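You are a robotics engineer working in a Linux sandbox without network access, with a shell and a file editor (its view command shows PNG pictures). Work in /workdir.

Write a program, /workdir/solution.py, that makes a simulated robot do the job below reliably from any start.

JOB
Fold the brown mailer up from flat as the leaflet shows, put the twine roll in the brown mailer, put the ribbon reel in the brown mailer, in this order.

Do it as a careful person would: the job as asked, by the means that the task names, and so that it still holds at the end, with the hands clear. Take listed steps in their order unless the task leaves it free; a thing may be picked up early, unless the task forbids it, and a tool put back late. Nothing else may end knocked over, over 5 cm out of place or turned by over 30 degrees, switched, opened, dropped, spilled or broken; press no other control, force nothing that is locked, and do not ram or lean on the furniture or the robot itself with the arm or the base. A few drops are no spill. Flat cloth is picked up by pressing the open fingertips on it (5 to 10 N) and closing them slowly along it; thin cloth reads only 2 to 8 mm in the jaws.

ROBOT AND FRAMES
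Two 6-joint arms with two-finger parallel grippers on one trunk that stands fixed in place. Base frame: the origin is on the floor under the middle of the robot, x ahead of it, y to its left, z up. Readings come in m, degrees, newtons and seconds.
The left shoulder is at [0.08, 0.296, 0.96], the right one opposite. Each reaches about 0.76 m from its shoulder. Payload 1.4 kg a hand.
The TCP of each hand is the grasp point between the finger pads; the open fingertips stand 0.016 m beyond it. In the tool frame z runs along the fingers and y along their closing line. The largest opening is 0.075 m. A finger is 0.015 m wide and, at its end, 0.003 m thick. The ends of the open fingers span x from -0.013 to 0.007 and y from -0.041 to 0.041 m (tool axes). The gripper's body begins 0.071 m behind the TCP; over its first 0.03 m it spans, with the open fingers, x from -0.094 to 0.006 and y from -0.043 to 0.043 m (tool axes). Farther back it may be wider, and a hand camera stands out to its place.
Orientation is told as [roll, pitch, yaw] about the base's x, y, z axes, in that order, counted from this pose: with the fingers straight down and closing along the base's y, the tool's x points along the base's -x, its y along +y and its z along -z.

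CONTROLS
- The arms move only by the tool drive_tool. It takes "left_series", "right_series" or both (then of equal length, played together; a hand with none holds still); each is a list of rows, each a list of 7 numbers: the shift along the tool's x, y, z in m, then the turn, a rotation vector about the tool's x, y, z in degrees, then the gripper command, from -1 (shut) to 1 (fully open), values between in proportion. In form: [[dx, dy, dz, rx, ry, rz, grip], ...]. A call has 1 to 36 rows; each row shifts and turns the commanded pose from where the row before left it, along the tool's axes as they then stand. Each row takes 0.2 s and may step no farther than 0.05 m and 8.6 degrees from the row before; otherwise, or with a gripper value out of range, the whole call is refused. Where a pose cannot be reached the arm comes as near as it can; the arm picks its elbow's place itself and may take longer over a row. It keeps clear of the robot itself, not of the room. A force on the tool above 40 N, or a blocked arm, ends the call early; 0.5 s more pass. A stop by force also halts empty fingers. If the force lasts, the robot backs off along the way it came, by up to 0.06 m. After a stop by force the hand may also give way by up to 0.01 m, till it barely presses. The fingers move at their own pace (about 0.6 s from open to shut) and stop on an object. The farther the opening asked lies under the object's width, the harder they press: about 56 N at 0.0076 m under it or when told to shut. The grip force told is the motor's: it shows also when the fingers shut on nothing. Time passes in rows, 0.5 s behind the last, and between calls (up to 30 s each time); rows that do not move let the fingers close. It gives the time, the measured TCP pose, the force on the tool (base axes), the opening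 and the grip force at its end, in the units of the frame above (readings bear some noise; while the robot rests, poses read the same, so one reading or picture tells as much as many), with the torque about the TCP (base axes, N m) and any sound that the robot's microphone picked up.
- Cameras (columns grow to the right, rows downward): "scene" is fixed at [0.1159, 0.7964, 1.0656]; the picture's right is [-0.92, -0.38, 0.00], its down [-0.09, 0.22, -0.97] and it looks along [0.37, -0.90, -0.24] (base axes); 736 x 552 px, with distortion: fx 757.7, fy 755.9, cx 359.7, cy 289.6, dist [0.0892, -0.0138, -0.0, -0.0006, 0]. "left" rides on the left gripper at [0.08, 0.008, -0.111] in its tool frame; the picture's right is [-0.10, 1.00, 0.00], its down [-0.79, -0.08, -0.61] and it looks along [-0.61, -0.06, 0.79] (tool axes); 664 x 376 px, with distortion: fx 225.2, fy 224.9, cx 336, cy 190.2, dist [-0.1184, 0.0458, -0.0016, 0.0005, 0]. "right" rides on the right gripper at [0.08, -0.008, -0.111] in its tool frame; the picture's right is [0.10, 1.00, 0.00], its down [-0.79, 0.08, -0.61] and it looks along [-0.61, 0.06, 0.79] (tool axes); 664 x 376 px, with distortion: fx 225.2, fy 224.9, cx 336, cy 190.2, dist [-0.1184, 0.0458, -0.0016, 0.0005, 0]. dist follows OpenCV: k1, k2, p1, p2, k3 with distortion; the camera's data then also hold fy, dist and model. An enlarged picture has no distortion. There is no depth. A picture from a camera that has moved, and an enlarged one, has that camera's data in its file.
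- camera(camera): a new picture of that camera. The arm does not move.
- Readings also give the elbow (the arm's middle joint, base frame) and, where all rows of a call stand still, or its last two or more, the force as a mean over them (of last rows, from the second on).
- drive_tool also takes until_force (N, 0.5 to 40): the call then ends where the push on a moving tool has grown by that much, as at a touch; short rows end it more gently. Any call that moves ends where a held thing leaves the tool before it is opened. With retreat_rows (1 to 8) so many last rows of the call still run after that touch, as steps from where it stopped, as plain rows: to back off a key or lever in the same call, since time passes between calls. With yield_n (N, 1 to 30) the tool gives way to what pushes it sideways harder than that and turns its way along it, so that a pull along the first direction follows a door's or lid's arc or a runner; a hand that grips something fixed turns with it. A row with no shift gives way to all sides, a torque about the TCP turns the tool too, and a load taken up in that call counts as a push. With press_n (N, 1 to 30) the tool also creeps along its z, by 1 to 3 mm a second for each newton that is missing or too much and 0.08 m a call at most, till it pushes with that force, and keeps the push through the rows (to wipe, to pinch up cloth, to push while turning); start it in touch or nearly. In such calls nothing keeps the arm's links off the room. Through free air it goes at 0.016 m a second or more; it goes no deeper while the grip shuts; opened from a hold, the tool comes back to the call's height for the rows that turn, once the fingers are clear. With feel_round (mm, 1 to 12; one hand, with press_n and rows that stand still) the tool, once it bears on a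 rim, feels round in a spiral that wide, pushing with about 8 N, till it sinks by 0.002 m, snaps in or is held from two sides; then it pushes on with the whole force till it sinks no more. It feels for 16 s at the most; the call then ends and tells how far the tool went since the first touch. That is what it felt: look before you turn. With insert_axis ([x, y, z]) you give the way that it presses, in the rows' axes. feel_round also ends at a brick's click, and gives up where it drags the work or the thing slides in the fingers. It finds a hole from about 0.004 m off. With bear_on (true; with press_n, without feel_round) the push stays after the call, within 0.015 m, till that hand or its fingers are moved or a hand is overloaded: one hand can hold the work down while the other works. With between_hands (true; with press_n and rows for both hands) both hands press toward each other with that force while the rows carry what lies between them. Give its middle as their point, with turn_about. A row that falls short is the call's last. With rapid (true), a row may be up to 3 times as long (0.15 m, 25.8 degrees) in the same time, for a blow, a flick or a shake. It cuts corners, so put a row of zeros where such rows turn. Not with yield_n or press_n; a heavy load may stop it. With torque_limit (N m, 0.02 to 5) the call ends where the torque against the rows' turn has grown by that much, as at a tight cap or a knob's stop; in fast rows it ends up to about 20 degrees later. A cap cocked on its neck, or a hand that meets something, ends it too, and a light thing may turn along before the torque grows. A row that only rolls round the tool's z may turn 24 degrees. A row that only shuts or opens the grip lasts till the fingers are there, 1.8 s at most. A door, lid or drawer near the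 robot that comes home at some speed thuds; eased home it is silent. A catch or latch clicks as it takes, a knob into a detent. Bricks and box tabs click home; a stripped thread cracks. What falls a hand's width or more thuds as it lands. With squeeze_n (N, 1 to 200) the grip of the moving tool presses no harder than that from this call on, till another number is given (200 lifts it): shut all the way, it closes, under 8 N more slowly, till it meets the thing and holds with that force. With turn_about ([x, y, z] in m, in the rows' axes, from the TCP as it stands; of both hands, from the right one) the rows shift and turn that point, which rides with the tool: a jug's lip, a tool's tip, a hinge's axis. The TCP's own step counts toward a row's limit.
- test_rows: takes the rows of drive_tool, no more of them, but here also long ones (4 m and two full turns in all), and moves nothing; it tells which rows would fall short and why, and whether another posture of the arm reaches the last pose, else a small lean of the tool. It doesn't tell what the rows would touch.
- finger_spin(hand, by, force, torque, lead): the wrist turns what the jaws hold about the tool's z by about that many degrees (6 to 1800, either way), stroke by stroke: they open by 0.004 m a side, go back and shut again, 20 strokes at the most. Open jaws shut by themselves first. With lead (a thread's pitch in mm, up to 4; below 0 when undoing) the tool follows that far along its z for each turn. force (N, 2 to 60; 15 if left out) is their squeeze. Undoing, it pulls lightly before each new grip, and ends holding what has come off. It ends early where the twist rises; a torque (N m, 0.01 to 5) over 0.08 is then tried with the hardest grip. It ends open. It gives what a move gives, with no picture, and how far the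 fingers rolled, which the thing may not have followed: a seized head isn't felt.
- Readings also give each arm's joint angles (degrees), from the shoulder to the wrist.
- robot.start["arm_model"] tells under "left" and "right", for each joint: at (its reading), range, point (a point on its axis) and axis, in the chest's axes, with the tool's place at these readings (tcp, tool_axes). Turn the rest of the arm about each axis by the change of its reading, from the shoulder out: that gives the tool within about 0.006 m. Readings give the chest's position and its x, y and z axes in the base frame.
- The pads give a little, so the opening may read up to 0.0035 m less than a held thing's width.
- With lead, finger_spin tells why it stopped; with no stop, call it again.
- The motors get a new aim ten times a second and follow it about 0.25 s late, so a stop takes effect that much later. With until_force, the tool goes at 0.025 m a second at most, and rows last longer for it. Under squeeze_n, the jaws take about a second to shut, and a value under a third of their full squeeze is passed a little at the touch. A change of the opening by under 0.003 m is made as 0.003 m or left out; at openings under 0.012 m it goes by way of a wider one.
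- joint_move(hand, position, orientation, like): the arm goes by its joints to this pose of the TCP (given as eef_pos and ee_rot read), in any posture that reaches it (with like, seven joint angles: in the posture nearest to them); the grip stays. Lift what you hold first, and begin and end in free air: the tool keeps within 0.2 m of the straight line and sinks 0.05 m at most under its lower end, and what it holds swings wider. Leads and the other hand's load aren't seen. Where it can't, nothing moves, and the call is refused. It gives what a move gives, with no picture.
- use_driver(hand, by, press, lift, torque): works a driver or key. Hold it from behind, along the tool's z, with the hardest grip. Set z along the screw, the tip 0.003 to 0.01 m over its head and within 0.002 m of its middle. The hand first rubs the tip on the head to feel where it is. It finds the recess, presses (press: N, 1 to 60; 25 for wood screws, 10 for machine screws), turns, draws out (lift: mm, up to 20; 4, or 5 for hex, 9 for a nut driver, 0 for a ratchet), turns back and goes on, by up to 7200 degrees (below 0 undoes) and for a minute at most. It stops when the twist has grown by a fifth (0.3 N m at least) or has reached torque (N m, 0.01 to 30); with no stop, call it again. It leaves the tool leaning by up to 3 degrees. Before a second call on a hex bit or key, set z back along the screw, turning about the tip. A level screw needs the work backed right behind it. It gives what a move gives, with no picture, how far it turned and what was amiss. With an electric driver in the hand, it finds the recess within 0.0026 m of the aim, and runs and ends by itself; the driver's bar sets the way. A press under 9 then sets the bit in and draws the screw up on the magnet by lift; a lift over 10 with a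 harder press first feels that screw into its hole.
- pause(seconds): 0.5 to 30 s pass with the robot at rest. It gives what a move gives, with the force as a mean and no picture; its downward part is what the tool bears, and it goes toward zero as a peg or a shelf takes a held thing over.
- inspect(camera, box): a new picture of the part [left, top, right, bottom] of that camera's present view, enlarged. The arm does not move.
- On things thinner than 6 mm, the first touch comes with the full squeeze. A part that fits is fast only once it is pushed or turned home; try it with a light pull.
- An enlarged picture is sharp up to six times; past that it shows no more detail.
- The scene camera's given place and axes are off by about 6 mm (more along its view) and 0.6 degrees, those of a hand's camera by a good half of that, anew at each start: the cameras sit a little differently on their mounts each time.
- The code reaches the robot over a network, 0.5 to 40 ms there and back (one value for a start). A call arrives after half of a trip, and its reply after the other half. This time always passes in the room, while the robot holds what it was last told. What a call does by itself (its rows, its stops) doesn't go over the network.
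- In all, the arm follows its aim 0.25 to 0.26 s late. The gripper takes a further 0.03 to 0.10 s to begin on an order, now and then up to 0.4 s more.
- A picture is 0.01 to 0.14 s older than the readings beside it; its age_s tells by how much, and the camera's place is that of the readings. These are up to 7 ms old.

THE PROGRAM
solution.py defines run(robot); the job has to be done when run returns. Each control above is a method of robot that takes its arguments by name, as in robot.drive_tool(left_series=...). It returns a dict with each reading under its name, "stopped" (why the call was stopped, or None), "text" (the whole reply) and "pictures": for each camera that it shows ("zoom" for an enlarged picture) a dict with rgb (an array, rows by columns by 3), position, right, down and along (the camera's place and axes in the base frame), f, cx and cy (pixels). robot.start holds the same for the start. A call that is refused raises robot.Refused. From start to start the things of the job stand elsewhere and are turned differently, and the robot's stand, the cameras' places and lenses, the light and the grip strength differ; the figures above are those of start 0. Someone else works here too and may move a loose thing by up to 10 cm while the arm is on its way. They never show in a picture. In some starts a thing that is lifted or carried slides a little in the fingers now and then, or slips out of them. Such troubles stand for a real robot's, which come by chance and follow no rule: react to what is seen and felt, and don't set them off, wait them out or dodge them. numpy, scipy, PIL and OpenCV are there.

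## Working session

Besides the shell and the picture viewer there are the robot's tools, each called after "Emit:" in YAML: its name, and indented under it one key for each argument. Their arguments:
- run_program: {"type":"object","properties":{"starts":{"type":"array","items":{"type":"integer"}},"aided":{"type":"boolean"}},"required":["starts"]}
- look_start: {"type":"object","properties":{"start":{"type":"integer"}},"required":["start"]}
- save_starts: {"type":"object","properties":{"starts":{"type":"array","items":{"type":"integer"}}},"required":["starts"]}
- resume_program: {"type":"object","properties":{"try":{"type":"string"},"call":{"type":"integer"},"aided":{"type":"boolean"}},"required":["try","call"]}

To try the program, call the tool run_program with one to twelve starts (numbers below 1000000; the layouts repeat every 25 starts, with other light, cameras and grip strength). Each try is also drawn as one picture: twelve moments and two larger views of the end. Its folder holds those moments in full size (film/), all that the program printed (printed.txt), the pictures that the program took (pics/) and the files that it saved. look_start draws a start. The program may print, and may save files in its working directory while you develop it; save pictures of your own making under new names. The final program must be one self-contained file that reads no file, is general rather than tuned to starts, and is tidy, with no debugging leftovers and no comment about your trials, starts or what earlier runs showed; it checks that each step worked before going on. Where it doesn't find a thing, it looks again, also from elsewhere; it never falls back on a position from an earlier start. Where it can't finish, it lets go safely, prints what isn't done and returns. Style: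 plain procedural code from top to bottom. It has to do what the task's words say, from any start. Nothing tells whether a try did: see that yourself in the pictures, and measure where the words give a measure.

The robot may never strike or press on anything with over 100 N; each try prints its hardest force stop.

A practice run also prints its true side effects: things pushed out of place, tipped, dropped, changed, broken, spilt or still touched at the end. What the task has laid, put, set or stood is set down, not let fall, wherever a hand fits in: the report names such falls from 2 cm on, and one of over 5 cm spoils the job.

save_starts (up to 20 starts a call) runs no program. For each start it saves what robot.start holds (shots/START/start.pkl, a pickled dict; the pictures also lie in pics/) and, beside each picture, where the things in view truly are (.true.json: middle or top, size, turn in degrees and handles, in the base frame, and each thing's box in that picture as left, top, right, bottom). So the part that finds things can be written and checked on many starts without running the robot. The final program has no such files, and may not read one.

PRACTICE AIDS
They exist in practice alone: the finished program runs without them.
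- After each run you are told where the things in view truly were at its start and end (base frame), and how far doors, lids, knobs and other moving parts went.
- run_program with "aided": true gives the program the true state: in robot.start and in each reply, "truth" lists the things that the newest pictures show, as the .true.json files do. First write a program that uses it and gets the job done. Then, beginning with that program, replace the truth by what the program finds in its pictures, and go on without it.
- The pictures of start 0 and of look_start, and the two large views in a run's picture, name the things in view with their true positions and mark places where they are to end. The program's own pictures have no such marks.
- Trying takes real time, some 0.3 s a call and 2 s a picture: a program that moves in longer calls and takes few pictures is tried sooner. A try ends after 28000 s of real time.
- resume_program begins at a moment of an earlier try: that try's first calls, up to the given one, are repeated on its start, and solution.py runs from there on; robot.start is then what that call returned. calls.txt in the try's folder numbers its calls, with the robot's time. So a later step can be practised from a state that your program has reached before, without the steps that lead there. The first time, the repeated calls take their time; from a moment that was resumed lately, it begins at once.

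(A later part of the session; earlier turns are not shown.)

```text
truly, parts that move: brown mailer left inner wall turns from 90 (shut) to 0 (open) degrees: -0 at the start, -0.4 to 112.4 on the way, 84.3 at the end; brown mailer left wall top turns from 90 (shut) to 0 (open) degrees: -0 at the start, -0.5 to 98.3 on the way, 94.9 at the end; brown mailer left front ear turns from 90 (shut) to 0 (open) degrees: -0 at the start, -30.1 to 153.4 on the way, 89.4 at the end; brown mailer left outer wall turns from 90 (shut) to 0 (open) degrees: -0 at the start, -0.3 to 90.4 on the way, 89.5 at the end; brown mailer left back ear turns from 90 (shut) to 0 (open) degrees: 0 at the start, 0 to 145.4 on the way, 89.4 at the end; brown mailer front wall turns from 90 (shut) to 0 (open) degrees: 0 at the start, 0 to 147.2 on the way, 89.4 at the end; brown mailer left lid wing turns from 90 (shut) to 0 (open) degrees: 0 at the start, 0 to 0.3 on the way, 0.2 at the end; brown mailer back wall turns from 90 (shut) to 0 (open) degrees: -0 at the start, -0.1 to 126.8 on the way, 89.8 at the end
The mailer is folded, with the twine roll and the ribbon reel in it.

start 606: the program ran to its end; ended at 1211 s after 789 calls; force stops 1, the hardest at 40 N; side effects: none; picture: runs/090_start606/film.png
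truly, at the start (base frame, m): brown mailer middle [0.438, -0.144, 0.741], turned -55.0 degrees; twine roll middle [0.459, 0.229, 0.759], turned 170.0 degrees; brown mailer inside top [0.442, -0.142, 0.743], turned -55.0 degrees; ribbon reel middle [0.491, -0.386, 0.75], turned 157.0 degrees; brown mailer left inner wall middle [0.338, -0.002, 0.741], turned to -0.0 degrees (shut 90.0, open 0.0); brown mailer left wall top middle [0.355, -0.026, 0.741], turned to -0.0 degrees (shut 90.0, open 0.0); brown mailer left outer wall middle [0.372, -0.05, 0.741], turned to -0.0 degrees (shut 90.0, open 0.0); brown mailer left front ear middle [0.314, -0.101, 0.741], turned to -0.0 degrees (shut 90.0, open 0.0); brown mailer left back ear middle [0.439, -0.012, 0.741], turned to 0.0 degrees (shut 90.0, open 0.0); brown mailer front wall middle [0.375, -0.189, 0.741], turned to 0.0 degrees (shut 90.0, open 0.0); brown mailer right front ear middle [0.438, -0.276, 0.741], turned to -0.0 degrees (shut 90.0, open 0.0); brown mailer left lid wing middle [0.509, 0.024, 0.741], turned to 0.0 degrees (shut 90.0, open 0.0); brown mailer right outer wall middle [0.505, -0.238, 0.741], turned to -0.0 degrees (shut 90.0, open 0.0); brown mailer back wall middle [0.502, -0.099, 0.741], turned to -0.0 degrees (shut 90.0, open 0.0); brown mailer right wall top middle [0.522, -0.262, 0.741], turned to -0.0 degrees (shut 90.0, open 0.0); brown mailer right inner wall middle [0.539, -0.286, 0.741], turned to -0.0 degrees (shut 90.0, open 0.0)
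truly, at the end (base frame, m): brown mailer middle [0.474, -0.013, 0.742], turned -89.0 degrees; twine roll middle [0.481, 0.024, 0.762], turned 170.0 degrees; brown mailer inside top [0.478, -0.013, 0.743], turned -89.0 degrees; ribbon reel middle [0.465, -0.038, 0.753], turned 156.0 degrees; wooden tray middle [0.515, 0.445, 0.754], turned -90.0 degrees; brown mailer right lid wing middle [0.528, -0.109, 0.845], turned to -1.2 degrees (shut 90.0, open 0.0); brown mailer right wall top middle [0.475, -0.098, 0.794], turned to 93.2 degrees (shut 90.0, open 0.0); brown mailer left lid wing middle [0.525, 0.084, 0.845], turned to 0.2 degrees (shut 90.0, open 0.0); brown mailer right outer wall middle [0.475, -0.102, 0.768], turned to 89.5 degrees (shut 90.0, open 0.0); brown mailer left wall top middle [0.473, 0.072, 0.794], turned to 95.0 degrees (shut 90.0, open 0.0); brown mailer right inner wall middle [0.475, -0.095, 0.768], turned to 86.1 degrees (shut 90.0, open 0.0); brown mailer left outer wall middle [0.472, 0.075, 0.768], turned to 89.5 degrees (shut 90.0, open 0.0); brown mailer left inner wall middle [0.473, 0.068, 0.768], turned to 84.2 degrees (shut 90.0, open 0.0); brown mailer tuck flap middle [0.521, -0.013, 0.916], turned to 16.7 degrees (shut 90.0, open 0.0); brown mailer front wall middle [0.422, -0.014, 0.768], turned to 89.7 degrees (shut 90.0, open 0.0); brown mailer lid middle [0.526, -0.012, 0.844], turned to -1.1 degrees (shut 90.0, open 0.0)
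truly, parts that move: brown mailer left inner wall turns from 90 (shut) to 0 (open) degrees: -0 at the start, -0.5 to 110.2 on the way, 84.2 at the end; brown mailer left wall top turns from 90 (shut) to 0 (open) degrees: -0 at the start, -0.1 to 99.5 on the way, 95 at the end; brown mailer left outer wall turns from 90 (shut) to 0 (open) degrees: -0 at the start, -0.3 to 90.5 on the way, 89.5 at the end; brown mailer left front ear turns from 90 (shut) to 0 (open) degrees: -0 at the start, -19.5 to 150.3 on the way, 89.4 at the end; brown mailer left back ear turns from 90 (shut) to 0 (open) degrees: 0 at the start, 0 to 141.4 on the way, 89.4 at the end; brown mailer front wall turns from 90 (shut) to 0 (open) degrees: 0 at the start, 0 to 143.2 on the way, 89.7 at the end; brown mailer right front ear turns from 90 (shut) to 0 (open) degrees: -0 at the start, -19.5 to 156.5 on the way, 89.4 at the end; brown mailer left lid wing turns from 90 (shut) to 0 (open) degrees: 0 at the start, 0 to 0.3 on the way, 0.2 at the end
The mailer is folded, with the twine roll and the ribbon reel in it.

start 608: the program ran to its end; ended at 1146 s after 744 calls; force stops 0; side effects: none; picture: runs/090_start608/film.png
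truly, at the start (base frame, m): brown mailer middle [0.399, -0.01, 0.741], turned 32.0 degrees; twine roll middle [0.41, 0.329, 0.759], turned 111.0 degrees; brown mailer inside top [0.396, -0.006, 0.743], turned 32.0 degrees; ribbon reel middle [0.377, -0.287, 0.75], turned -99.0 degrees; brown mailer lid middle [0.317, 0.122, 0.741], turned to -0.0 degrees (shut 90.0, open 0.0); brown mailer tuck flap middle [0.279, 0.183, 0.741], turned to -0.0 degrees (shut 90.0, open 0.0); brown mailer left wall top middle [0.275, -0.086, 0.741], turned to -0.0 degrees (shut 90.0, open 0.0); brown mailer left inner wall middle [0.251, -0.101, 0.741], turned to -0.0 degrees (shut 90.0, open 0.0); brown mailer back wall middle [0.357, 0.057, 0.741], turned to -0.0 degrees (shut 90.0, open 0.0); brown mailer left outer wall middle [0.301, -0.07, 0.741], turned to -0.0 degrees (shut 90.0, open 0.0); brown mailer left lid wing middle [0.235, 0.072, 0.741], turned to 0.0 degrees (shut 90.0, open 0.0); brown mailer right lid wing middle [0.399, 0.173, 0.741], turned to 0.0 degrees (shut 90.0, open 0.0); brown mailer left back ear middle [0.267, -0.001, 0.741], turned to 0.0 degrees (shut 90.0, open 0.0); brown mailer left front ear middle [0.347, -0.131, 0.741], turned to -0.0 degrees (shut 90.0, open 0.0); brown mailer right back ear middle [0.45, 0.112, 0.741], turned to 0.0 degrees (shut 90.0, open 0.0); brown mailer front wall middle [0.439, -0.076, 0.741], turned to 0.0 degrees (shut 90.0, open 0.0)
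truly, at the end (base frame, m): brown mailer middle [0.455, 0.015, 0.742], turned -92.0 degrees; twine roll middle [0.461, 0.051, 0.762], turned 109.0 degrees; brown mailer inside top [0.459, 0.014, 0.743], turned -92.0 degrees; ribbon reel middle [0.447, -0.011, 0.753], turned -100.0 degrees; brown mailer left lid wing middle [0.511, 0.109, 0.845], turned to 0.1 degrees (shut 90.0, open 0.0); brown mailer left wall top middle [0.458, 0.1, 0.794], turned to 95.0 degrees (shut 90.0, open 0.0); brown mailer right lid wing middle [0.505, -0.083, 0.845], turned to -0.3 degrees (shut 90.0, open 0.0); brown mailer left outer wall middle [0.458, 0.103, 0.768], turned to 89.5 degrees (shut 90.0, open 0.0); brown mailer left inner wall middle [0.458, 0.096, 0.768], turned to 84.2 degrees (shut 90.0, open 0.0); wooden tray middle [0.465, 0.545, 0.754], turned -90.0 degrees; brown mailer right wall top middle [0.452, -0.071, 0.794], turned to 93.6 degrees (shut 90.0, open 0.0); brown mailer left back ear middle [0.487, 0.099, 0.767], turned to 89.4 degrees (shut 90.0, open 0.0); brown mailer right outer wall middle [0.452, -0.074, 0.768], turned to 89.5 degrees (shut 90.0, open 0.0); brown mailer right inner wall middle [0.452, -0.067, 0.768], turned to 85.6 degrees (shut 90.0, open 0.0); brown mailer tuck flap middle [0.502, 0.013, 0.916], turned to 16.3 degrees (shut 90.0, open 0.0); brown mailer front wall middle [0.403, 0.016, 0.768], turned to 89.4 degrees (shut 90.0, open 0.0)
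truly, parts that move: brown mailer lid turns from 90 (shut) to 0 (open) degrees: -0 at the start, -7.8 to 12.6 on the way, -0.2 at the end; brown mailer tuck flap turns from 90 (shut) to 0 (open) degrees: -0 at the start, -0 to 31.5 on the way, 16.3 at the end; brown mailer left wall top turns from 90 (shut) to 0 (open) degrees: -0 at the start, -0.1 to 99.2 on the way, 95 at the end; brown mailer left inner wall turns from 90 (shut) to 0 (open) degrees: -0 at the start, -0.3 to 110.8 on the way, 84.2 at the end; brown mailer back wall turns from 90 (shut) to 0 (open) degrees: -0 at the start, -0.1 to 125.9 on the way, 89.3 at the end; brown mailer left outer wall turns from 90 (shut) to 0 (open) degrees: -0 at the start, -0.3 to 90.5 on the way, 89.5 at the end; brown mailer left lid wing turns from 90 (shut) to 0 (open) degrees: 0 at the start, 0 to 0.3 on the way, 0.1 at the end; brown mailer right lid wing turns from 90 (shut) to 0 (open) degrees: 0 at the start, -0.5 to 0.5 on the way, -0.3 at the end
The mailer is folded, with the twine roll and the ribbon reel in it.

start 610: the program ran to its end; ended at 1167 s after 770 calls; force stops 0; side effects: none; picture: runs/090_start610/film.png
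truly, at the start (base frame, m): brown mailer middle [0.405, 0.015, 0.741], turned -76.0 degrees; twine roll middle [0.451, 0.285, 0.759], turned -15.0 degrees; brown mailer inside top [0.409, 0.016, 0.743], turned -76.0 degrees; ribbon reel middle [0.593, -0.149, 0.75], turned -171.0 degrees; brown mailer left inner wall middle [0.364, 0.184, 0.741], turned to -0.0 degrees (shut 90.0, open 0.0); brown mailer left wall top middle [0.371, 0.156, 0.741], turned to -0.0 degrees (shut 90.0, open 0.0); brown mailer left outer wall middle [0.378, 0.127, 0.741], turned to -0.0 degrees (shut 90.0, open 0.0); brown mailer left back ear middle [0.455, 0.138, 0.741], turned to 0.0 degrees (shut 90.0, open 0.0); brown mailer left front ear middle [0.306, 0.101, 0.741], turned to -0.0 degrees (shut 90.0, open 0.0); brown mailer left lid wing middle [0.533, 0.145, 0.741], turned to 0.0 degrees (shut 90.0, open 0.0); brown mailer back wall middle [0.481, 0.034, 0.741], turned to -0.0 degrees (shut 90.0, open 0.0); brown mailer front wall middle [0.33, -0.003, 0.741], turned to 0.0 degrees (shut 90.0, open 0.0); brown mailer lid middle [0.555, 0.052, 0.741], turned to -0.0 degrees (shut 90.0, open 0.0); brown mailer tuck flap middle [0.626, 0.069, 0.741], turned to -0.0 degrees (shut 90.0, open 0.0); brown mailer right back ear middle [0.505, -0.071, 0.741], turned to 0.0 degrees (shut 90.0, open 0.0); wooden tray middle [0.465, 0.545, 0.754], turned -90.0 degrees
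truly, at the end (base frame, m): brown mailer middle [0.453, 0.02, 0.742], turned -91.0 degrees; twine roll middle [0.461, 0.059, 0.762], turned -18.0 degrees; brown mailer inside top [0.457, 0.02, 0.743], turned -91.0 degrees; ribbon reel middle [0.447, -0.005, 0.753], turned -173.0 degrees; brown mailer left lid wing middle [0.508, 0.115, 0.845], turned to 0.2 degrees (shut 90.0, open 0.0); brown mailer left wall top middle [0.454, 0.105, 0.794], turned to 95.0 degrees (shut 90.0, open 0.0); brown mailer left outer wall middle [0.455, 0.108, 0.768], turned to 89.5 degrees (shut 90.0, open 0.0); brown mailer left inner wall middle [0.454, 0.101, 0.768], turned to 84.2 degrees (shut 90.0, open 0.0); brown mailer right lid wing middle [0.506, -0.077, 0.845], turned to -1.3 degrees (shut 90.0, open 0.0); wooden tray middle [0.465, 0.545, 0.754], turned -90.0 degrees; brown mailer right wall top middle [0.452, -0.066, 0.794], turned to 93.2 degrees (shut 90.0, open 0.0); brown mailer right outer wall middle [0.452, -0.069, 0.768], turned to 89.5 degrees (shut 90.0, open 0.0); brown mailer right inner wall middle [0.452, -0.062, 0.768], turned to 86.0 degrees (shut 90.0, open 0.0); brown mailer tuck flap middle [0.502, 0.019, 0.916], turned to 16.2 degrees (shut 90.0, open 0.0); brown mailer right back ear middle [0.481, -0.066, 0.767], turned to 89.4 degrees (shut 90.0, open 0.0); brown mailer front wall middle [0.401, 0.02, 0.768], turned to 89.3 degrees (shut 90.0, open 0.0)
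truly, parts that move: brown mailer left inner wall turns from 90 (shut) to 0 (open) degrees: -0 at the start, -0.3 to 110 on the way, 84.2 at the end; brown mailer left wall top turns from 90 (shut) to 0 (open) degrees: -0 at the start, -0.1 to 99.3 on the way, 95 at the end; brown mailer left outer wall turns from 90 (shut) to 0 (open) degrees: -0 at the start, -0.3 to 90.5 on the way, 89.5 at the end; brown mailer left back ear turns from 90 (shut) to 0 (open) degrees: 0 at the start, 0 to 144.1 on the way, 89.4 at the end; brown mailer left front ear turns from 90 (shut) to 0 (open) degrees: -0 at the start, -27.9 to 153.7 on the way, 89.4 at the end; brown mailer left lid wing turns from 90 (shut) to 0 (open) degrees: 0 at the start, 0 to 0.3 on the way, 0.2 at the end; brown mailer back wall turns from 90 (shut) to 0 (open) degrees: -0 at the start, -0.1 to 127.3 on the way, 89.4 at the end; brown mailer front wall turns from 90 (shut) to 0 (open) degrees: 0 at the start, 0 to 146.9 on the way, 89.3 at the end
The mailer is folded, with the twine roll and the ribbon reel in it.

start 612: the program ran to its end; ended at 1142 s after 745 calls; force stops 0; side effects: none; picture: runs/090_start612/film.png
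truly, at the start (base frame, m): brown mailer middle [0.514, 0.12, 0.741], turned 52.0 degrees; twine roll middle [0.568, 0.309, 0.759], turned -20.0 degrees; brown mailer inside top [0.511, 0.123, 0.743], turned 52.0 degrees; ribbon reel middle [0.563, -0.144, 0.75], turned 29.0 degrees; brown mailer tuck flap middle [0.334, 0.259, 0.741], turned to -0.0 degrees (shut 90.0, open 0.0); wooden tray middle [0.515, 0.595, 0.754], turned -90.0 degrees; brown mailer right lid wing middle [0.45, 0.291, 0.741], turned to 0.0 degrees (shut 90.0, open 0.0); brown mailer lid middle [0.392, 0.215, 0.741], turned to -0.0 degrees (shut 90.0, open 0.0); brown mailer left lid wing middle [0.332, 0.139, 0.741], turned to 0.0 degrees (shut 90.0, open 0.0); brown mailer right back ear middle [0.519, 0.252, 0.741], turned to 0.0 degrees (shut 90.0, open 0.0)
truly, at the end (base frame, m): brown mailer middle [0.467, -0.003, 0.742], turned -96.0 degrees; twine roll middle [0.474, 0.034, 0.762], turned -22.0 degrees; brown mailer inside top [0.471, -0.003, 0.743], turned -96.0 degrees; ribbon reel middle [0.458, -0.027, 0.753], turned 25.0 degrees; brown mailer right lid wing middle [0.508, -0.104, 0.845], turned to -0.2 degrees (shut 90.0, open 0.0); brown mailer right wall top middle [0.457, -0.087, 0.794], turned to 93.3 degrees (shut 90.0, open 0.0); brown mailer left wall top middle [0.476, 0.082, 0.794], turned to 95.0 degrees (shut 90.0, open 0.0); brown mailer left lid wing middle [0.529, 0.087, 0.845], turned to 0.2 degrees (shut 90.0, open 0.0); brown mailer right outer wall middle [0.457, -0.091, 0.768], turned to 89.5 degrees (shut 90.0, open 0.0); brown mailer right inner wall middle [0.458, -0.084, 0.768], turned to 85.9 degrees (shut 90.0, open 0.0); brown mailer left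 outer wall middle [0.476, 0.085, 0.768], turned to 89.5 degrees (shut 90.0, open 0.0); brown mailer right back ear middle [0.487, -0.09, 0.767], turned to 89.4 degrees (shut 90.0, open 0.0); brown mailer left inner wall middle [0.476, 0.078, 0.768], turned to 84.2 degrees (shut 90.0, open 0.0); brown mailer tuck flap middle [0.513, -0.008, 0.916], turned to 16.7 degrees (shut 90.0, open 0.0); brown mailer front wall middle [0.415, 0.003, 0.768], turned to 89.5 degrees (shut 90.0, open 0.0); brown mailer lid middle [0.519, -0.008, 0.844], turned to -0.1 degrees (shut 90.0, open 0.0)
truly, parts that move: brown mailer tuck flap turns from 90 (shut) to 0 (open) degrees: -0 at the start, -0 to 24.1 on the way, 16.7 at the end; brown mailer right lid wing turns from 90 (shut) to 0 (open) degrees: 0 at the start, -0.3 to 0.4 on the way, -0.2 at the end; brown mailer lid turns from 90 (shut) to 0 (open) degrees: -0 at the start, -8.6 to 12.1 on the way, -0.1 at the end; brown mailer left lid wing turns from 90 (shut) to 0 (open) degrees: 0 at the start, 0 to 0.5 on the way, 0.2 at the end; brown mailer right back ear turns from 90 (shut) to 0 (open) degrees: 0 at the start, 0 to 138.4 on the way, 89.4 at the end; brown mailer back wall turns from 90 (shut) to 0 (open) degrees: -0 at the start, -0.1 to 126.8 on the way, 89.5 at the end; brown mailer left back ear turns from 90 (shut) to 0 (open) degrees: 0 at the start, 0 to 149.4 on the way, 89.4 at the end; brown mailer right outer wall turns from 90 (shut) to 0 (open) degrees: -0 at the start, -0.3 to 90.5 on the way, 89.5 at the end
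The mailer is folded, with the twine roll and the ribbon reel in it.

start 614: the program ran to its end; ended at 1202 s after 762 calls; force stops 0; side effects: none; picture: runs/090_start614/film.png
truly, at the start (base frame, m): brown mailer middle [0.449, 0.096, 0.741], turned -106.0 degrees; twine roll middle [0.406, 0.307, 0.759], turned 156.0 degrees; brown mailer inside top [0.453, 0.095, 0.743], turned -106.0 degrees; ribbon reel middle [0.534, -0.111, 0.75], turned -5.0 degrees; brown mailer left front ear middle [0.405, 0.221, 0.741], turned to -0.0 degrees (shut 90.0, open 0.0); brown mailer left inner wall middle [0.497, 0.263, 0.741], turned to -0.0 degrees (shut 90.0, open 0.0); brown mailer left wall top middle [0.489, 0.235, 0.741], turned to -0.0 degrees (shut 90.0, open 0.0); brown mailer left outer wall middle [0.481, 0.207, 0.741], turned to -0.0 degrees (shut 90.0, open 0.0); brown mailer front wall middle [0.374, 0.118, 0.741], turned to 0.0 degrees (shut 90.0, open 0.0); brown mailer left back ear middle [0.552, 0.178, 0.741], turned to 0.0 degrees (shut 90.0, open 0.0); brown mailer back wall middle [0.524, 0.075, 0.741], turned to -0.0 degrees (shut 90.0, open 0.0); brown mailer right front ear middle [0.346, 0.015, 0.741], turned to -0.0 degrees (shut 90.0, open 0.0); brown mailer left lid wing middle [0.625, 0.146, 0.741], turned to 0.0 degrees (shut 90.0, open 0.0); brown mailer right outer wall middle [0.417, -0.014, 0.741], turned to -0.0 degrees (shut 90.0, open 0.0); wooden tray middle [0.515, 0.595, 0.754], turned -90.0 degrees; brown mailer lid middle [0.597, 0.053, 0.741], turned to -0.0 degrees (shut 90.0, open 0.0)
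truly, at the end (base frame, m): brown mailer middle [0.459, 0.012, 0.741], turned -93.0 degrees; twine roll middle [0.472, 0.045, 0.762], turned 152.0 degrees; brown mailer inside top [0.463, 0.012, 0.743], turned -93.0 degrees; ribbon reel middle [0.454, -0.018, 0.753], turned -10.0 degrees; brown mailer left lid wing middle [0.517, 0.105, 0.845], turned to 0.2 degrees (shut 90.0, open 0.0); brown mailer left wall top middle [0.464, 0.097, 0.794], turned to 94.9 degrees (shut 90.0, open 0.0); brown mailer right lid wing middle [0.505, -0.087, 0.845], turned to 0.4 degrees (shut 90.0, open 0.0); brown mailer left outer wall middle [0.464, 0.1, 0.768], turned to 89.5 degrees (shut 90.0, open 0.0); brown mailer right wall top middle [0.454, -0.073, 0.794], turned to 93.5 degrees (shut 90.0, open 0.0); brown mailer left inner wall middle [0.463, 0.093, 0.768], turned to 84.3 degrees (shut 90.0, open 0.0); brown mailer right outer wall middle [0.453, -0.077, 0.768], turned to 89.5 degrees (shut 90.0, open 0.0); brown mailer right inner wall middle [0.454, -0.069, 0.768], turned to 85.7 degrees (shut 90.0, open 0.0); brown mailer tuck flap middle [0.507, 0.009, 0.917], turned to 12.7 degrees (shut 90.0, open 0.0); brown mailer front wall middle [0.407, 0.015, 0.768], turned to 89.3 degrees (shut 90.0, open 0.0); brown mailer lid middle [0.511, 0.009, 0.844], turned to 0.1 degrees (shut 90.0, open 0.0); wooden tray middle [0.515, 0.595, 0.754], turned -90.0 degrees
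truly, parts that move: brown mailer left front ear turns from 90 (shut) to 0 (open) degrees: -0 at the start, -36.1 to 151.1 on the way, 89.4 at the end; brown mailer left inner wall turns from 90 (shut) to 0 (open) degrees: -0 at the start, -0 to 110.8 on the way, 84.3 at the end; brown mailer left wall top turns from 90 (shut) to 0 (open) degrees: -0 at the start, -0.6 to 99.2 on the way, 94.9 at the end; brown mailer left outer wall turns from 90 (shut) to 0 (open) degrees: -0 at the start, -0.3 to 90.5 on the way, 89.5 at the end; brown mailer front wall turns from 90 (shut) to 0 (open) degrees: 0 at the start, 0 to 148.6 on the way, 89.3 at the end; brown mailer left back ear turns from 90 (shut) to 0 (open) degrees: 0 at the start, 0 to 146.7 on the way, 89.4 at the end; brown mailer back wall turns from 90 (shut) to 0 (open) degrees: -0 at the start, -0.3 to 127.6 on the way, 89.3 at the end; brown mailer right front ear turns from 90 (shut) to 0 (open) degrees: -0 at the start, -36.1 to 154.9 on the way, 89.4 at the end
The mailer is folded, with the twine roll and the ribbon reel in it.

start 616: the program ran to its end; ended at 1083 s after 708 calls; force stops 0; side effects: none; picture: runs/090_start616/film.png
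truly, at the start (base frame, m): brown mailer middle [0.416, 0.137, 0.741], turned 29.0 degrees; twine roll middle [0.385, 0.407, 0.759], turned 68.0 degrees; brown mailer inside top [0.414, 0.14, 0.743], turned 29.0 degrees; ribbon reel middle [0.467, -0.243, 0.75], turned -133.0 degrees; wooden tray middle [0.465, 0.595, 0.754], turned -90.0 degrees; brown mailer tuck flap middle [0.305, 0.335, 0.741], turned to -0.0 degrees (shut 90.0, open 0.0); brown mailer right lid wing middle [0.424, 0.319, 0.741], turned to 0.0 degrees (shut 90.0, open 0.0); brown mailer lid middle [0.34, 0.271, 0.741], turned to -0.0 degrees (shut 90.0, open 0.0); brown mailer left lid wing middle [0.256, 0.225, 0.741], turned to 0.0 degrees (shut 90.0, open 0.0); brown mailer right back ear middle [0.472, 0.256, 0.741], turned to 0.0 degrees (shut 90.0, open 0.0); brown mailer back wall middle [0.377, 0.205, 0.741], turned to -0.0 degrees (shut 90.0, open 0.0)
truly, at the end (base frame, m): brown mailer middle [0.467, 0.019, 0.742], turned -92.0 degrees; twine roll middle [0.475, 0.054, 0.762], turned 65.0 degrees; brown mailer inside top [0.471, 0.019, 0.743], turned -92.0 degrees; ribbon reel middle [0.463, -0.006, 0.753], turned -136.0 degrees; brown mailer left lid wing middle [0.524, 0.113, 0.845], turned to 0.2 degrees (shut 90.0, open 0.0); brown mailer left wall top middle [0.471, 0.105, 0.794], turned to 95.0 degrees (shut 90.0, open 0.0); brown mailer left outer wall middle [0.471, 0.108, 0.768], turned to 89.5 degrees (shut 90.0, open 0.0); brown mailer left inner wall middle [0.471, 0.101, 0.768], turned to 84.2 degrees (shut 90.0, open 0.0); brown mailer right lid wing middle [0.516, -0.079, 0.845], turned to -0.3 degrees (shut 90.0, open 0.0); brown mailer right wall top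 middle [0.464, -0.066, 0.794], turned to 93.4 degrees (shut 90.0, open 0.0); brown mailer right outer wall middle [0.464, -0.069, 0.768], turned to 89.5 degrees (shut 90.0, open 0.0); brown mailer right inner wall middle [0.464, -0.062, 0.768], turned to 85.8 degrees (shut 90.0, open 0.0); brown mailer tuck flap middle [0.515, 0.017, 0.916], turned to 16.5 degrees (shut 90.0, open 0.0); wooden tray middle [0.465, 0.595, 0.754], turned -90.0 degrees; brown mailer front wall middle [0.416, 0.022, 0.768], turned to 89.4 degrees (shut 90.0, open 0.0); brown mailer lid middle [0.52, 0.017, 0.844], turned to -0.2 degrees (shut 90.0, open 0.0)
truly, parts that move: brown mailer tuck flap turns from 90 (shut) to 0 (open) degrees: -0 at the start, -0 to 22.6 on the way, 16.5 at the end; brown mailer right lid wing turns from 90 (shut) to 0 (open) degrees: 0 at the start, -0.5 to 0.5 on the way, -0.3 at the end; brown mailer lid turns from 90 (shut) to 0 (open) degrees: -0 at the start, -8.7 to 12.1 on the way, -0.2 at the end; brown mailer left lid wing turns from 90 (shut) to 0 (open) degrees: 0 at the start, 0 to 0.4 on the way, 0.2 at the end; brown mailer right back ear turns from 90 (shut) to 0 (open) degrees: 0 at the start, 0 to 143.3 on the way, 89.4 at the end; brown mailer back wall turns from 90 (shut) to 0 (open) degrees: -0 at the start, -0 to 125.8 on the way, 89.3 at the end; brown mailer left back ear turns from 90 (shut) to 0 (open) degrees: 0 at the start, 0 to 146.4 on the way, 89.4 at the end; brown mailer right outer wall turns from 90 (shut) to 0 (open) degrees: -0 at the start, -0.2 to 90.5 on the way, 89.5 at the end
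The mailer is folded, with the twine roll and the ribbon reel in it.

start 618: the program ran to its end; ended at 1100 s after 715 calls; force stops 0; side effects: none; picture: runs/090_start618/film.png
truly, at the start (base frame, m): brown mailer middle [0.485, 0.187, 0.741], turned 157.0 degrees; twine roll middle [0.508, 0.414, 0.759], turned 128.0 degrees; brown mailer inside top [0.483, 0.183, 0.743], turned 157.0 degrees; ribbon reel middle [0.504, -0.103, 0.75], turned -80.0 degrees; wooden tray middle [0.465, 0.645, 0.754], turned -90.0 degrees; brown mailer right front ear middle [0.415, 0.299, 0.741], turned to -0.0 degrees (shut 90.0, open 0.0); brown mailer right inner wall middle [0.324, 0.254, 0.741], turned to -0.0 degrees (shut 90.0, open 0.0); brown mailer tuck flap middle [0.397, -0.022, 0.741], turned to -0.0 degrees (shut 90.0, open 0.0); brown mailer right wall top middle [0.351, 0.243, 0.741], turned to -0.0 degrees (shut 90.0, open 0.0)
truly, at the end (base frame, m): brown mailer middle [0.441, 0.017, 0.741], turned -93.0 degrees; twine roll middle [0.452, 0.051, 0.762], turned 124.0 degrees; brown mailer inside top [0.445, 0.017, 0.743], turned -93.0 degrees; ribbon reel middle [0.434, -0.01, 0.753], turned -83.0 degrees; brown mailer left lid wing middle [0.499, 0.11, 0.845], turned to 0.5 degrees (shut 90.0, open 0.0); brown mailer left wall top middle [0.446, 0.102, 0.794], turned to 94.9 degrees (shut 90.0, open 0.0); brown mailer right lid wing middle [0.488, -0.082, 0.845], turned to 0.3 degrees (shut 90.0, open 0.0); brown mailer left outer wall middle [0.446, 0.105, 0.768], turned to 89.5 degrees (shut 90.0, open 0.0); brown mailer left inner wall middle [0.446, 0.098, 0.768], turned to 84.3 degrees (shut 90.0, open 0.0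); brown mailer right wall top middle [0.436, -0.068, 0.794], turned to 93.3 degrees (shut 90.0, open 0.0); brown mailer right outer wall middle [0.436, -0.071, 0.768], turned to 89.5 degrees (shut 90.0, open 0.0); brown mailer right inner wall middle [0.436, -0.064, 0.768], turned to 86.0 degrees (shut 90.0, open 0.0); brown mailer tuck flap middle [0.488, 0.014, 0.916], turned to 14.5 degrees (shut 90.0, open 0.0); brown mailer front wall middle [0.39, 0.02, 0.768], turned to 89.6 degrees (shut 90.0, open 0.0); brown mailer lid middle [0.493, 0.014, 0.844], turned to -0.0 degrees (shut 90.0, open 0.0); brown mailer back wall middle [0.493, 0.014, 0.768], turned to 89.6 degrees (shut 90.0, open 0.0)
truly, parts that move: brown mailer right front ear turns from 90 (shut) to 0 (open) degrees: -0 at the start, -30.9 to 160.3 on the way, 89.4 at the end; brown mailer right inner wall turns from 90 (shut) to 0 (open) degrees: -0 at the start, -0 to 110 on the way, 86 at the end; brown mailer tuck flap turns from 90 (shut) to 0 (open) degrees: -0 at the start, -0 to 26.7 on the way, 14.5 at the end; brown mailer right wall top turns from 90 (shut) to 0 (open) degrees: -0 at the start, -0 to 98.4 on the way, 93.3 at the end; brown mailer right outer wall turns from 90 (shut) to 0 (open) degrees: -0 at the start, -0.3 to 90.4 on the way, 89.5 at the end; brown mailer right back ear turns from 90 (shut) to 0 (open) degrees: 0 at the start, 0 to 141.8 on the way, 89.4 at the end; brown mailer front wall turns from 90 (shut) to 0 (open) degrees: 0 at the start, 0 to 147.5 on the way, 89.6 at the end; brown mailer back wall turns from 90 (shut) to 0 (open) degrees: -0 at the start, -0.3 to 126.4 on the way, 89.6 at the end
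The mailer is folded, with the twine roll and the ribbon reel in it.

start 620: the program ran to its end; ended at 1152 s after 743 calls; force stops 0; side effects: none; picture: runs/090_start620/film.png
truly, at the start (base frame, m): brown mailer middle [0.365, -0.041, 0.741], turned -126.0 degrees; twine roll middle [0.376, 0.21, 0.759], turned -147.0 degrees; brown mailer inside top [0.368, -0.043, 0.743], turned -126.0 degrees; ribbon reel middle [0.37, -0.292, 0.75], turned -20.0 degrees; brown mailer left front ear middle [0.365, 0.091, 0.741], turned to -0.0 degrees (shut 90.0, open 0.0); brown mailer front wall middle [0.302, 0.004, 0.741], turned to 0.0 degrees (shut 90.0, open 0.0); brown mailer left outer wall middle [0.432, 0.053, 0.741], turned to -0.0 degrees (shut 90.0, open 0.0); brown mailer left wall top middle [0.449, 0.077, 0.741], turned to -0.0 degrees (shut 90.0, open 0.0); brown mailer left inner wall middle [0.466, 0.1, 0.741], turned to -0.0 degrees (shut 90.0, open 0.0); brown mailer right wall top middle [0.281, -0.159, 0.741], turned to 0.0 degrees (shut 90.0, open 0.0); brown mailer right inner wall middle [0.264, -0.182, 0.741], turned to 0.0 degrees (shut 90.0, open 0.0); brown mailer right outer wall middle [0.298, -0.135, 0.741], turned to -0.0 degrees (shut 90.0, open 0.0); brown mailer right back ear middle [0.365, -0.173, 0.741], turned to 0.0 degrees (shut 90.0, open 0.0); brown mailer right front ear middle [0.24, -0.084, 0.741], turned to -0.0 degrees (shut 90.0, open 0.0); brown mailer left back ear middle [0.49, 0.002, 0.741], turned to 0.0 degrees (shut 90.0, open 0.0); brown mailer right lid wing middle [0.436, -0.209, 0.741], turned to 0.0 degrees (shut 90.0, open 0.0)
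truly, at the end (base frame, m): brown mailer middle [0.461, -0.013, 0.742], turned -91.0 degrees; twine roll middle [0.471, 0.024, 0.762], turned -149.0 degrees; brown mailer inside top [0.465, -0.013, 0.743], turned -91.0 degrees; ribbon reel middle [0.454, -0.038, 0.753], turned -22.0 degrees; wooden tray middle [0.415, 0.495, 0.754], turned -90.0 degrees; brown mailer right lid wing middle [0.515, -0.111, 0.845], turned to 0.1 degrees (shut 90.0, open 0.0); brown mailer right wall top middle [0.459, -0.099, 0.794], turned to 93.1 degrees (shut 90.0, open 0.0); brown mailer right outer wall middle [0.459, -0.102, 0.768], turned to 89.5 degrees (shut 90.0, open 0.0); brown mailer right inner wall middle [0.459, -0.095, 0.768], turned to 86.1 degrees (shut 90.0, open 0.0); brown mailer left lid wing middle [0.52, 0.081, 0.845], turned to 0.3 degrees (shut 90.0, open 0.0); brown mailer left wall top middle [0.463, 0.072, 0.794], turned to 95.0 degrees (shut 90.0, open 0.0); brown mailer right back ear middle [0.488, -0.099, 0.767], turned to 89.4 degrees (shut 90.0, open 0.0); brown mailer left outer wall middle [0.463, 0.075, 0.768], turned to 89.5 degrees (shut 90.0, open 0.0); brown mailer left inner wall middle [0.463, 0.068, 0.768], turned to 84.2 degrees (shut 90.0, open 0.0); brown mailer tuck flap middle [0.518, -0.015, 0.916], turned to 13.9 degrees (shut 90.0, open 0.0); brown mailer front wall middle [0.409, -0.012, 0.768], turned to 89.3 degrees (shut 90.0, open 0.0)
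truly, parts that move: brown mailer left front ear turns from 90 (shut) to 0 (open) degrees: -0 at the start, -23 to 151.1 on the way, 89.4 at the end; brown mailer front wall turns from 90 (shut) to 0 (open) degrees: 0 at the start, 0 to 144.4 on the way, 89.3 at the end; brown mailer left outer wall turns from 90 (shut) to 0 (open) degrees: -0 at the start, -0.2 to 90.5 on the way, 89.5 at the end; brown mailer left wall top turns from 90 (shut) to 0 (open) degrees: -0 at the start, -0 to 99 on the way, 95 at the end; brown mailer left inner wall turns from 90 (shut) to 0 (open) degrees: -0 at the start, -0 to 101 on the way, 84.2 at the end; brown mailer right wall top turns from 90 (shut) to 0 (open) degrees: 0 at the start, 0 to 98.6 on the way, 93.1 at the end; brown mailer right inner wall turns from 90 (shut) to 0 (open) degrees: 0 at the start, -0.1 to 110.5 on the way, 86.1 at the end; brown mailer right outer wall turns from 90 (shut) to 0 (open) degrees: -0 at the start, -0.3 to 90.5 on the way, 89.5 at the end
The mailer is folded, with the twine roll and the ribbon reel in it.

start 622: the program ran to its end; ended at 1180 s after 785 calls; force stops 0; side effects: none; picture: runs/090_start622/film.png
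truly, at the start (base frame, m): brown mailer middle [0.383, -0.053, 0.741], turned -93.0 degrees; twine roll middle [0.455, 0.226, 0.759], turned -44.0 degrees; brown mailer inside top [0.387, -0.053, 0.743], turned -93.0 degrees; ribbon reel middle [0.495, -0.304, 0.75], turned -11.0 degrees; wooden tray middle [0.465, 0.495, 0.754], turned -90.0 degrees; brown mailer right inner wall middle [0.373, -0.227, 0.741], turned to -0.0 degrees (shut 90.0, open 0.0); brown mailer left inner wall middle [0.392, 0.121, 0.741], turned to -0.0 degrees (shut 90.0, open 0.0); brown mailer right wall top middle [0.375, -0.198, 0.741], turned to -0.0 degrees (shut 90.0, open 0.0); brown mailer left wall top middle [0.391, 0.092, 0.741], turned to -0.0 degrees (shut 90.0, open 0.0); brown mailer left front ear middle [0.312, 0.058, 0.741], turned to -0.0 degrees (shut 90.0, open 0.0); brown mailer right outer wall middle [0.376, -0.168, 0.741], turned to -0.0 degrees (shut 90.0, open 0.0); brown mailer right front ear middle [0.3, -0.156, 0.741], turned to -0.0 degrees (shut 90.0, open 0.0); brown mailer left outer wall middle [0.389, 0.062, 0.741], turned to -0.0 degrees (shut 90.0, open 0.0)
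truly, at the end (base frame, m): brown mailer middle [0.448, -0.01, 0.742], turned -91.0 degrees; twine roll middle [0.459, 0.023, 0.762], turned -42.0 degrees; brown mailer inside top [0.452, -0.01, 0.743], turned -91.0 degrees; ribbon reel middle [0.439, -0.035, 0.753], turned -13.0 degrees; brown mailer right lid wing middle [0.501, -0.107, 0.845], turned to 0.2 degrees (shut 90.0, open 0.0); wooden tray middle [0.465, 0.495, 0.754], turned -90.0 degrees; brown mailer right wall top middle [0.445, -0.095, 0.794], turned to 93.5 degrees (shut 90.0, open 0.0); brown mailer left lid wing middle [0.505, 0.085, 0.845], turned to 0.3 degrees (shut 90.0, open 0.0); brown mailer right outer wall middle [0.445, -0.098, 0.768], turned to 89.5 degrees (shut 90.0, open 0.0); brown mailer left wall top middle [0.45, 0.076, 0.794], turned to 95.0 degrees (shut 90.0, open 0.0); brown mailer right inner wall middle [0.446, -0.091, 0.768], turned to 85.7 degrees (shut 90.0, open 0.0); brown mailer left outer wall middle [0.45, 0.079, 0.768], turned to 89.5 degrees (shut 90.0, open 0.0); brown mailer left inner wall middle [0.45, 0.072, 0.768], turned to 84.2 degrees (shut 90.0, open 0.0); brown mailer tuck flap middle [0.503, -0.011, 0.917], turned to 14.1 degrees (shut 90.0, open 0.0); brown mailer lid middle [0.503, -0.011, 0.844], turned to -3.7 degrees (shut 90.0, open 0.0); brown mailer front wall middle [0.396, -0.008, 0.768], turned to 89.5 degrees (shut 90.0, open 0.0)
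truly, parts that move: brown mailer right inner wall turns from 90 (shut) to 0 (open) degrees: -0 at the start, -0.1 to 109.3 on the way, 85.7 at the end; brown mailer left inner wall turns from 90 (shut) to 0 (open) degrees: -0 at the start, -0 to 111.2 on the way, 84.2 at the end; brown mailer right wall top turns from 90 (shut) to 0 (open) degrees: -0 at the start, -0.2 to 98.1 on the way, 93.5 at the end; brown mailer left wall top turns from 90 (shut) to 0 (open) degrees: -0 at the start, -0 to 98.4 on the way, 95 at the end; brown mailer left front ear turns from 90 (shut) to 0 (open) degrees: -0 at the start, -28.1 to 155.7 on the way, 89.4 at the end; brown mailer right outer wall turns from 90 (shut) to 0 (open) degrees: -0 at the start, -0.3 to 90.4 on the way, 89.5 at the end; brown mailer right front ear turns from 90 (shut) to 0 (open) degrees: -0 at the start, -28.1 to 158.1 on the way, 89.4 at the end; brown mailer left outer wall turns from 90 (shut) to 0 (open) degrees: -0 at the start, -0.3 to 90.5 on the way, 89.5 at the end
The mailer is folded, with the twine roll and the ribbon reel in it.
```

View /workdir/runs/090_start606/film.png

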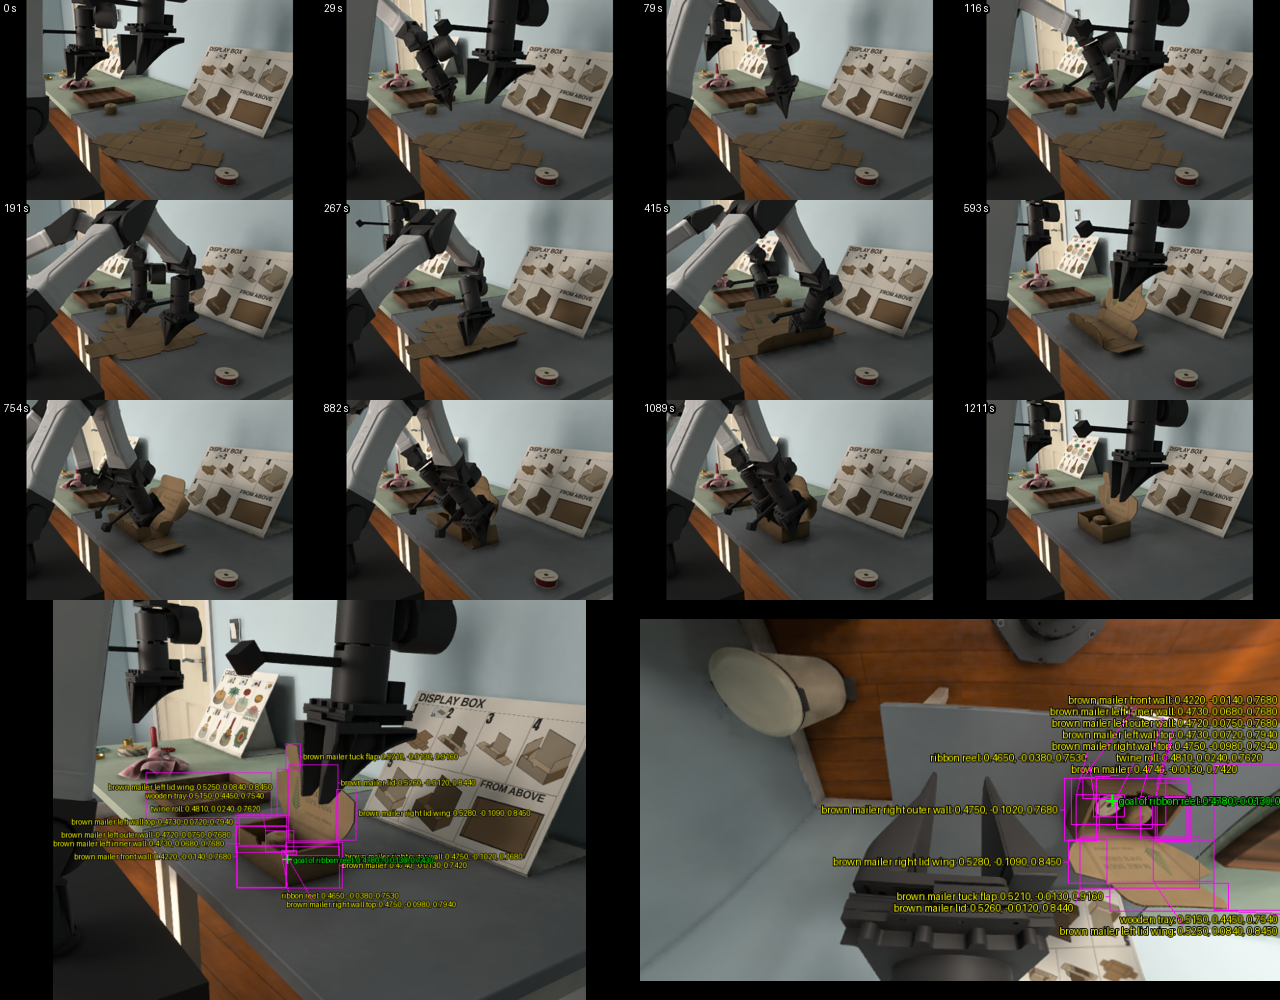

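```bash
cd /workdir && md5sum solution.py final_089.py && for d in runs/089_* runs/090_*; do echo "$d: $(cat $d/printed.txt | tr '\n' ' ' | cut -c1-200)"; done
```

```text
713636a5042231e0f7df7ca6b1289a9a  solution.py
713636a5042231e0f7df7ca6b1289a9a  final_089.py
runs/089_start601: The mailer is folded, with the twine roll and the ribbon reel in it. 
runs/089_start603: The mailer is folded, with the twine roll and the ribbon reel in it. 
runs/089_start605: The mailer is folded, with the twine roll and the ribbon reel in it. 
runs/089_start607: The mailer is folded, with the twine roll and the ribbon reel in it. 
runs/089_start609: The mailer is folded, with the twine roll and the ribbon reel in it. 
runs/089_start611: The mailer is folded, with the twine roll and the ribbon reel in it. 
runs/089_start613: The mailer is folded, with the twine roll and the ribbon reel in it. 
runs/089_start615: The mailer is folded, with the twine roll and the ribbon reel in it. 
runs/089_start617: The mailer is folded, with the twine roll and the ribbon reel in it. 
runs/089_start619: The mailer is folded, with the twine roll and the ribbon reel in it. 
runs/089_start621: The mailer is folded, with the twine roll and the ribbon reel in it. 
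runs/089_start624: The mailer is folded, with the twine roll and the ribbon reel in it. 
runs/090_start600: The mailer is folded, with the twine roll and the ribbon reel in it. 
runs/090_start602: The mailer is folded, with the twine roll and the ribbon reel in it. 
runs/090_start604: The mailer is folded, with the twine roll and the ribbon reel in it. 
runs/090_start606: The mailer is folded, with the twine roll and the ribbon reel in it. 
runs/090_start608: The mailer is folded, with the twine roll and the ribbon reel in it. 
runs/090_start610: The mailer is folded, with the twine roll and the ribbon reel in it. 
runs/090_start612: The mailer is folded, with the twine roll and the ribbon reel in it. 
runs/090_start614: The mailer is folded, with the twine roll and the ribbon reel in it. 
runs/090_start616: The mailer is folded, with the twine roll and the ribbon reel in it. 
runs/090_start618: The mailer is folded, with the twine roll and the ribbon reel in it. 
runs/090_start620: The mailer is folded, with the twine roll and the ribbon reel in it. 
runs/090_start622: The mailer is folded, with the twine roll and the ribbon reel in it. 
```

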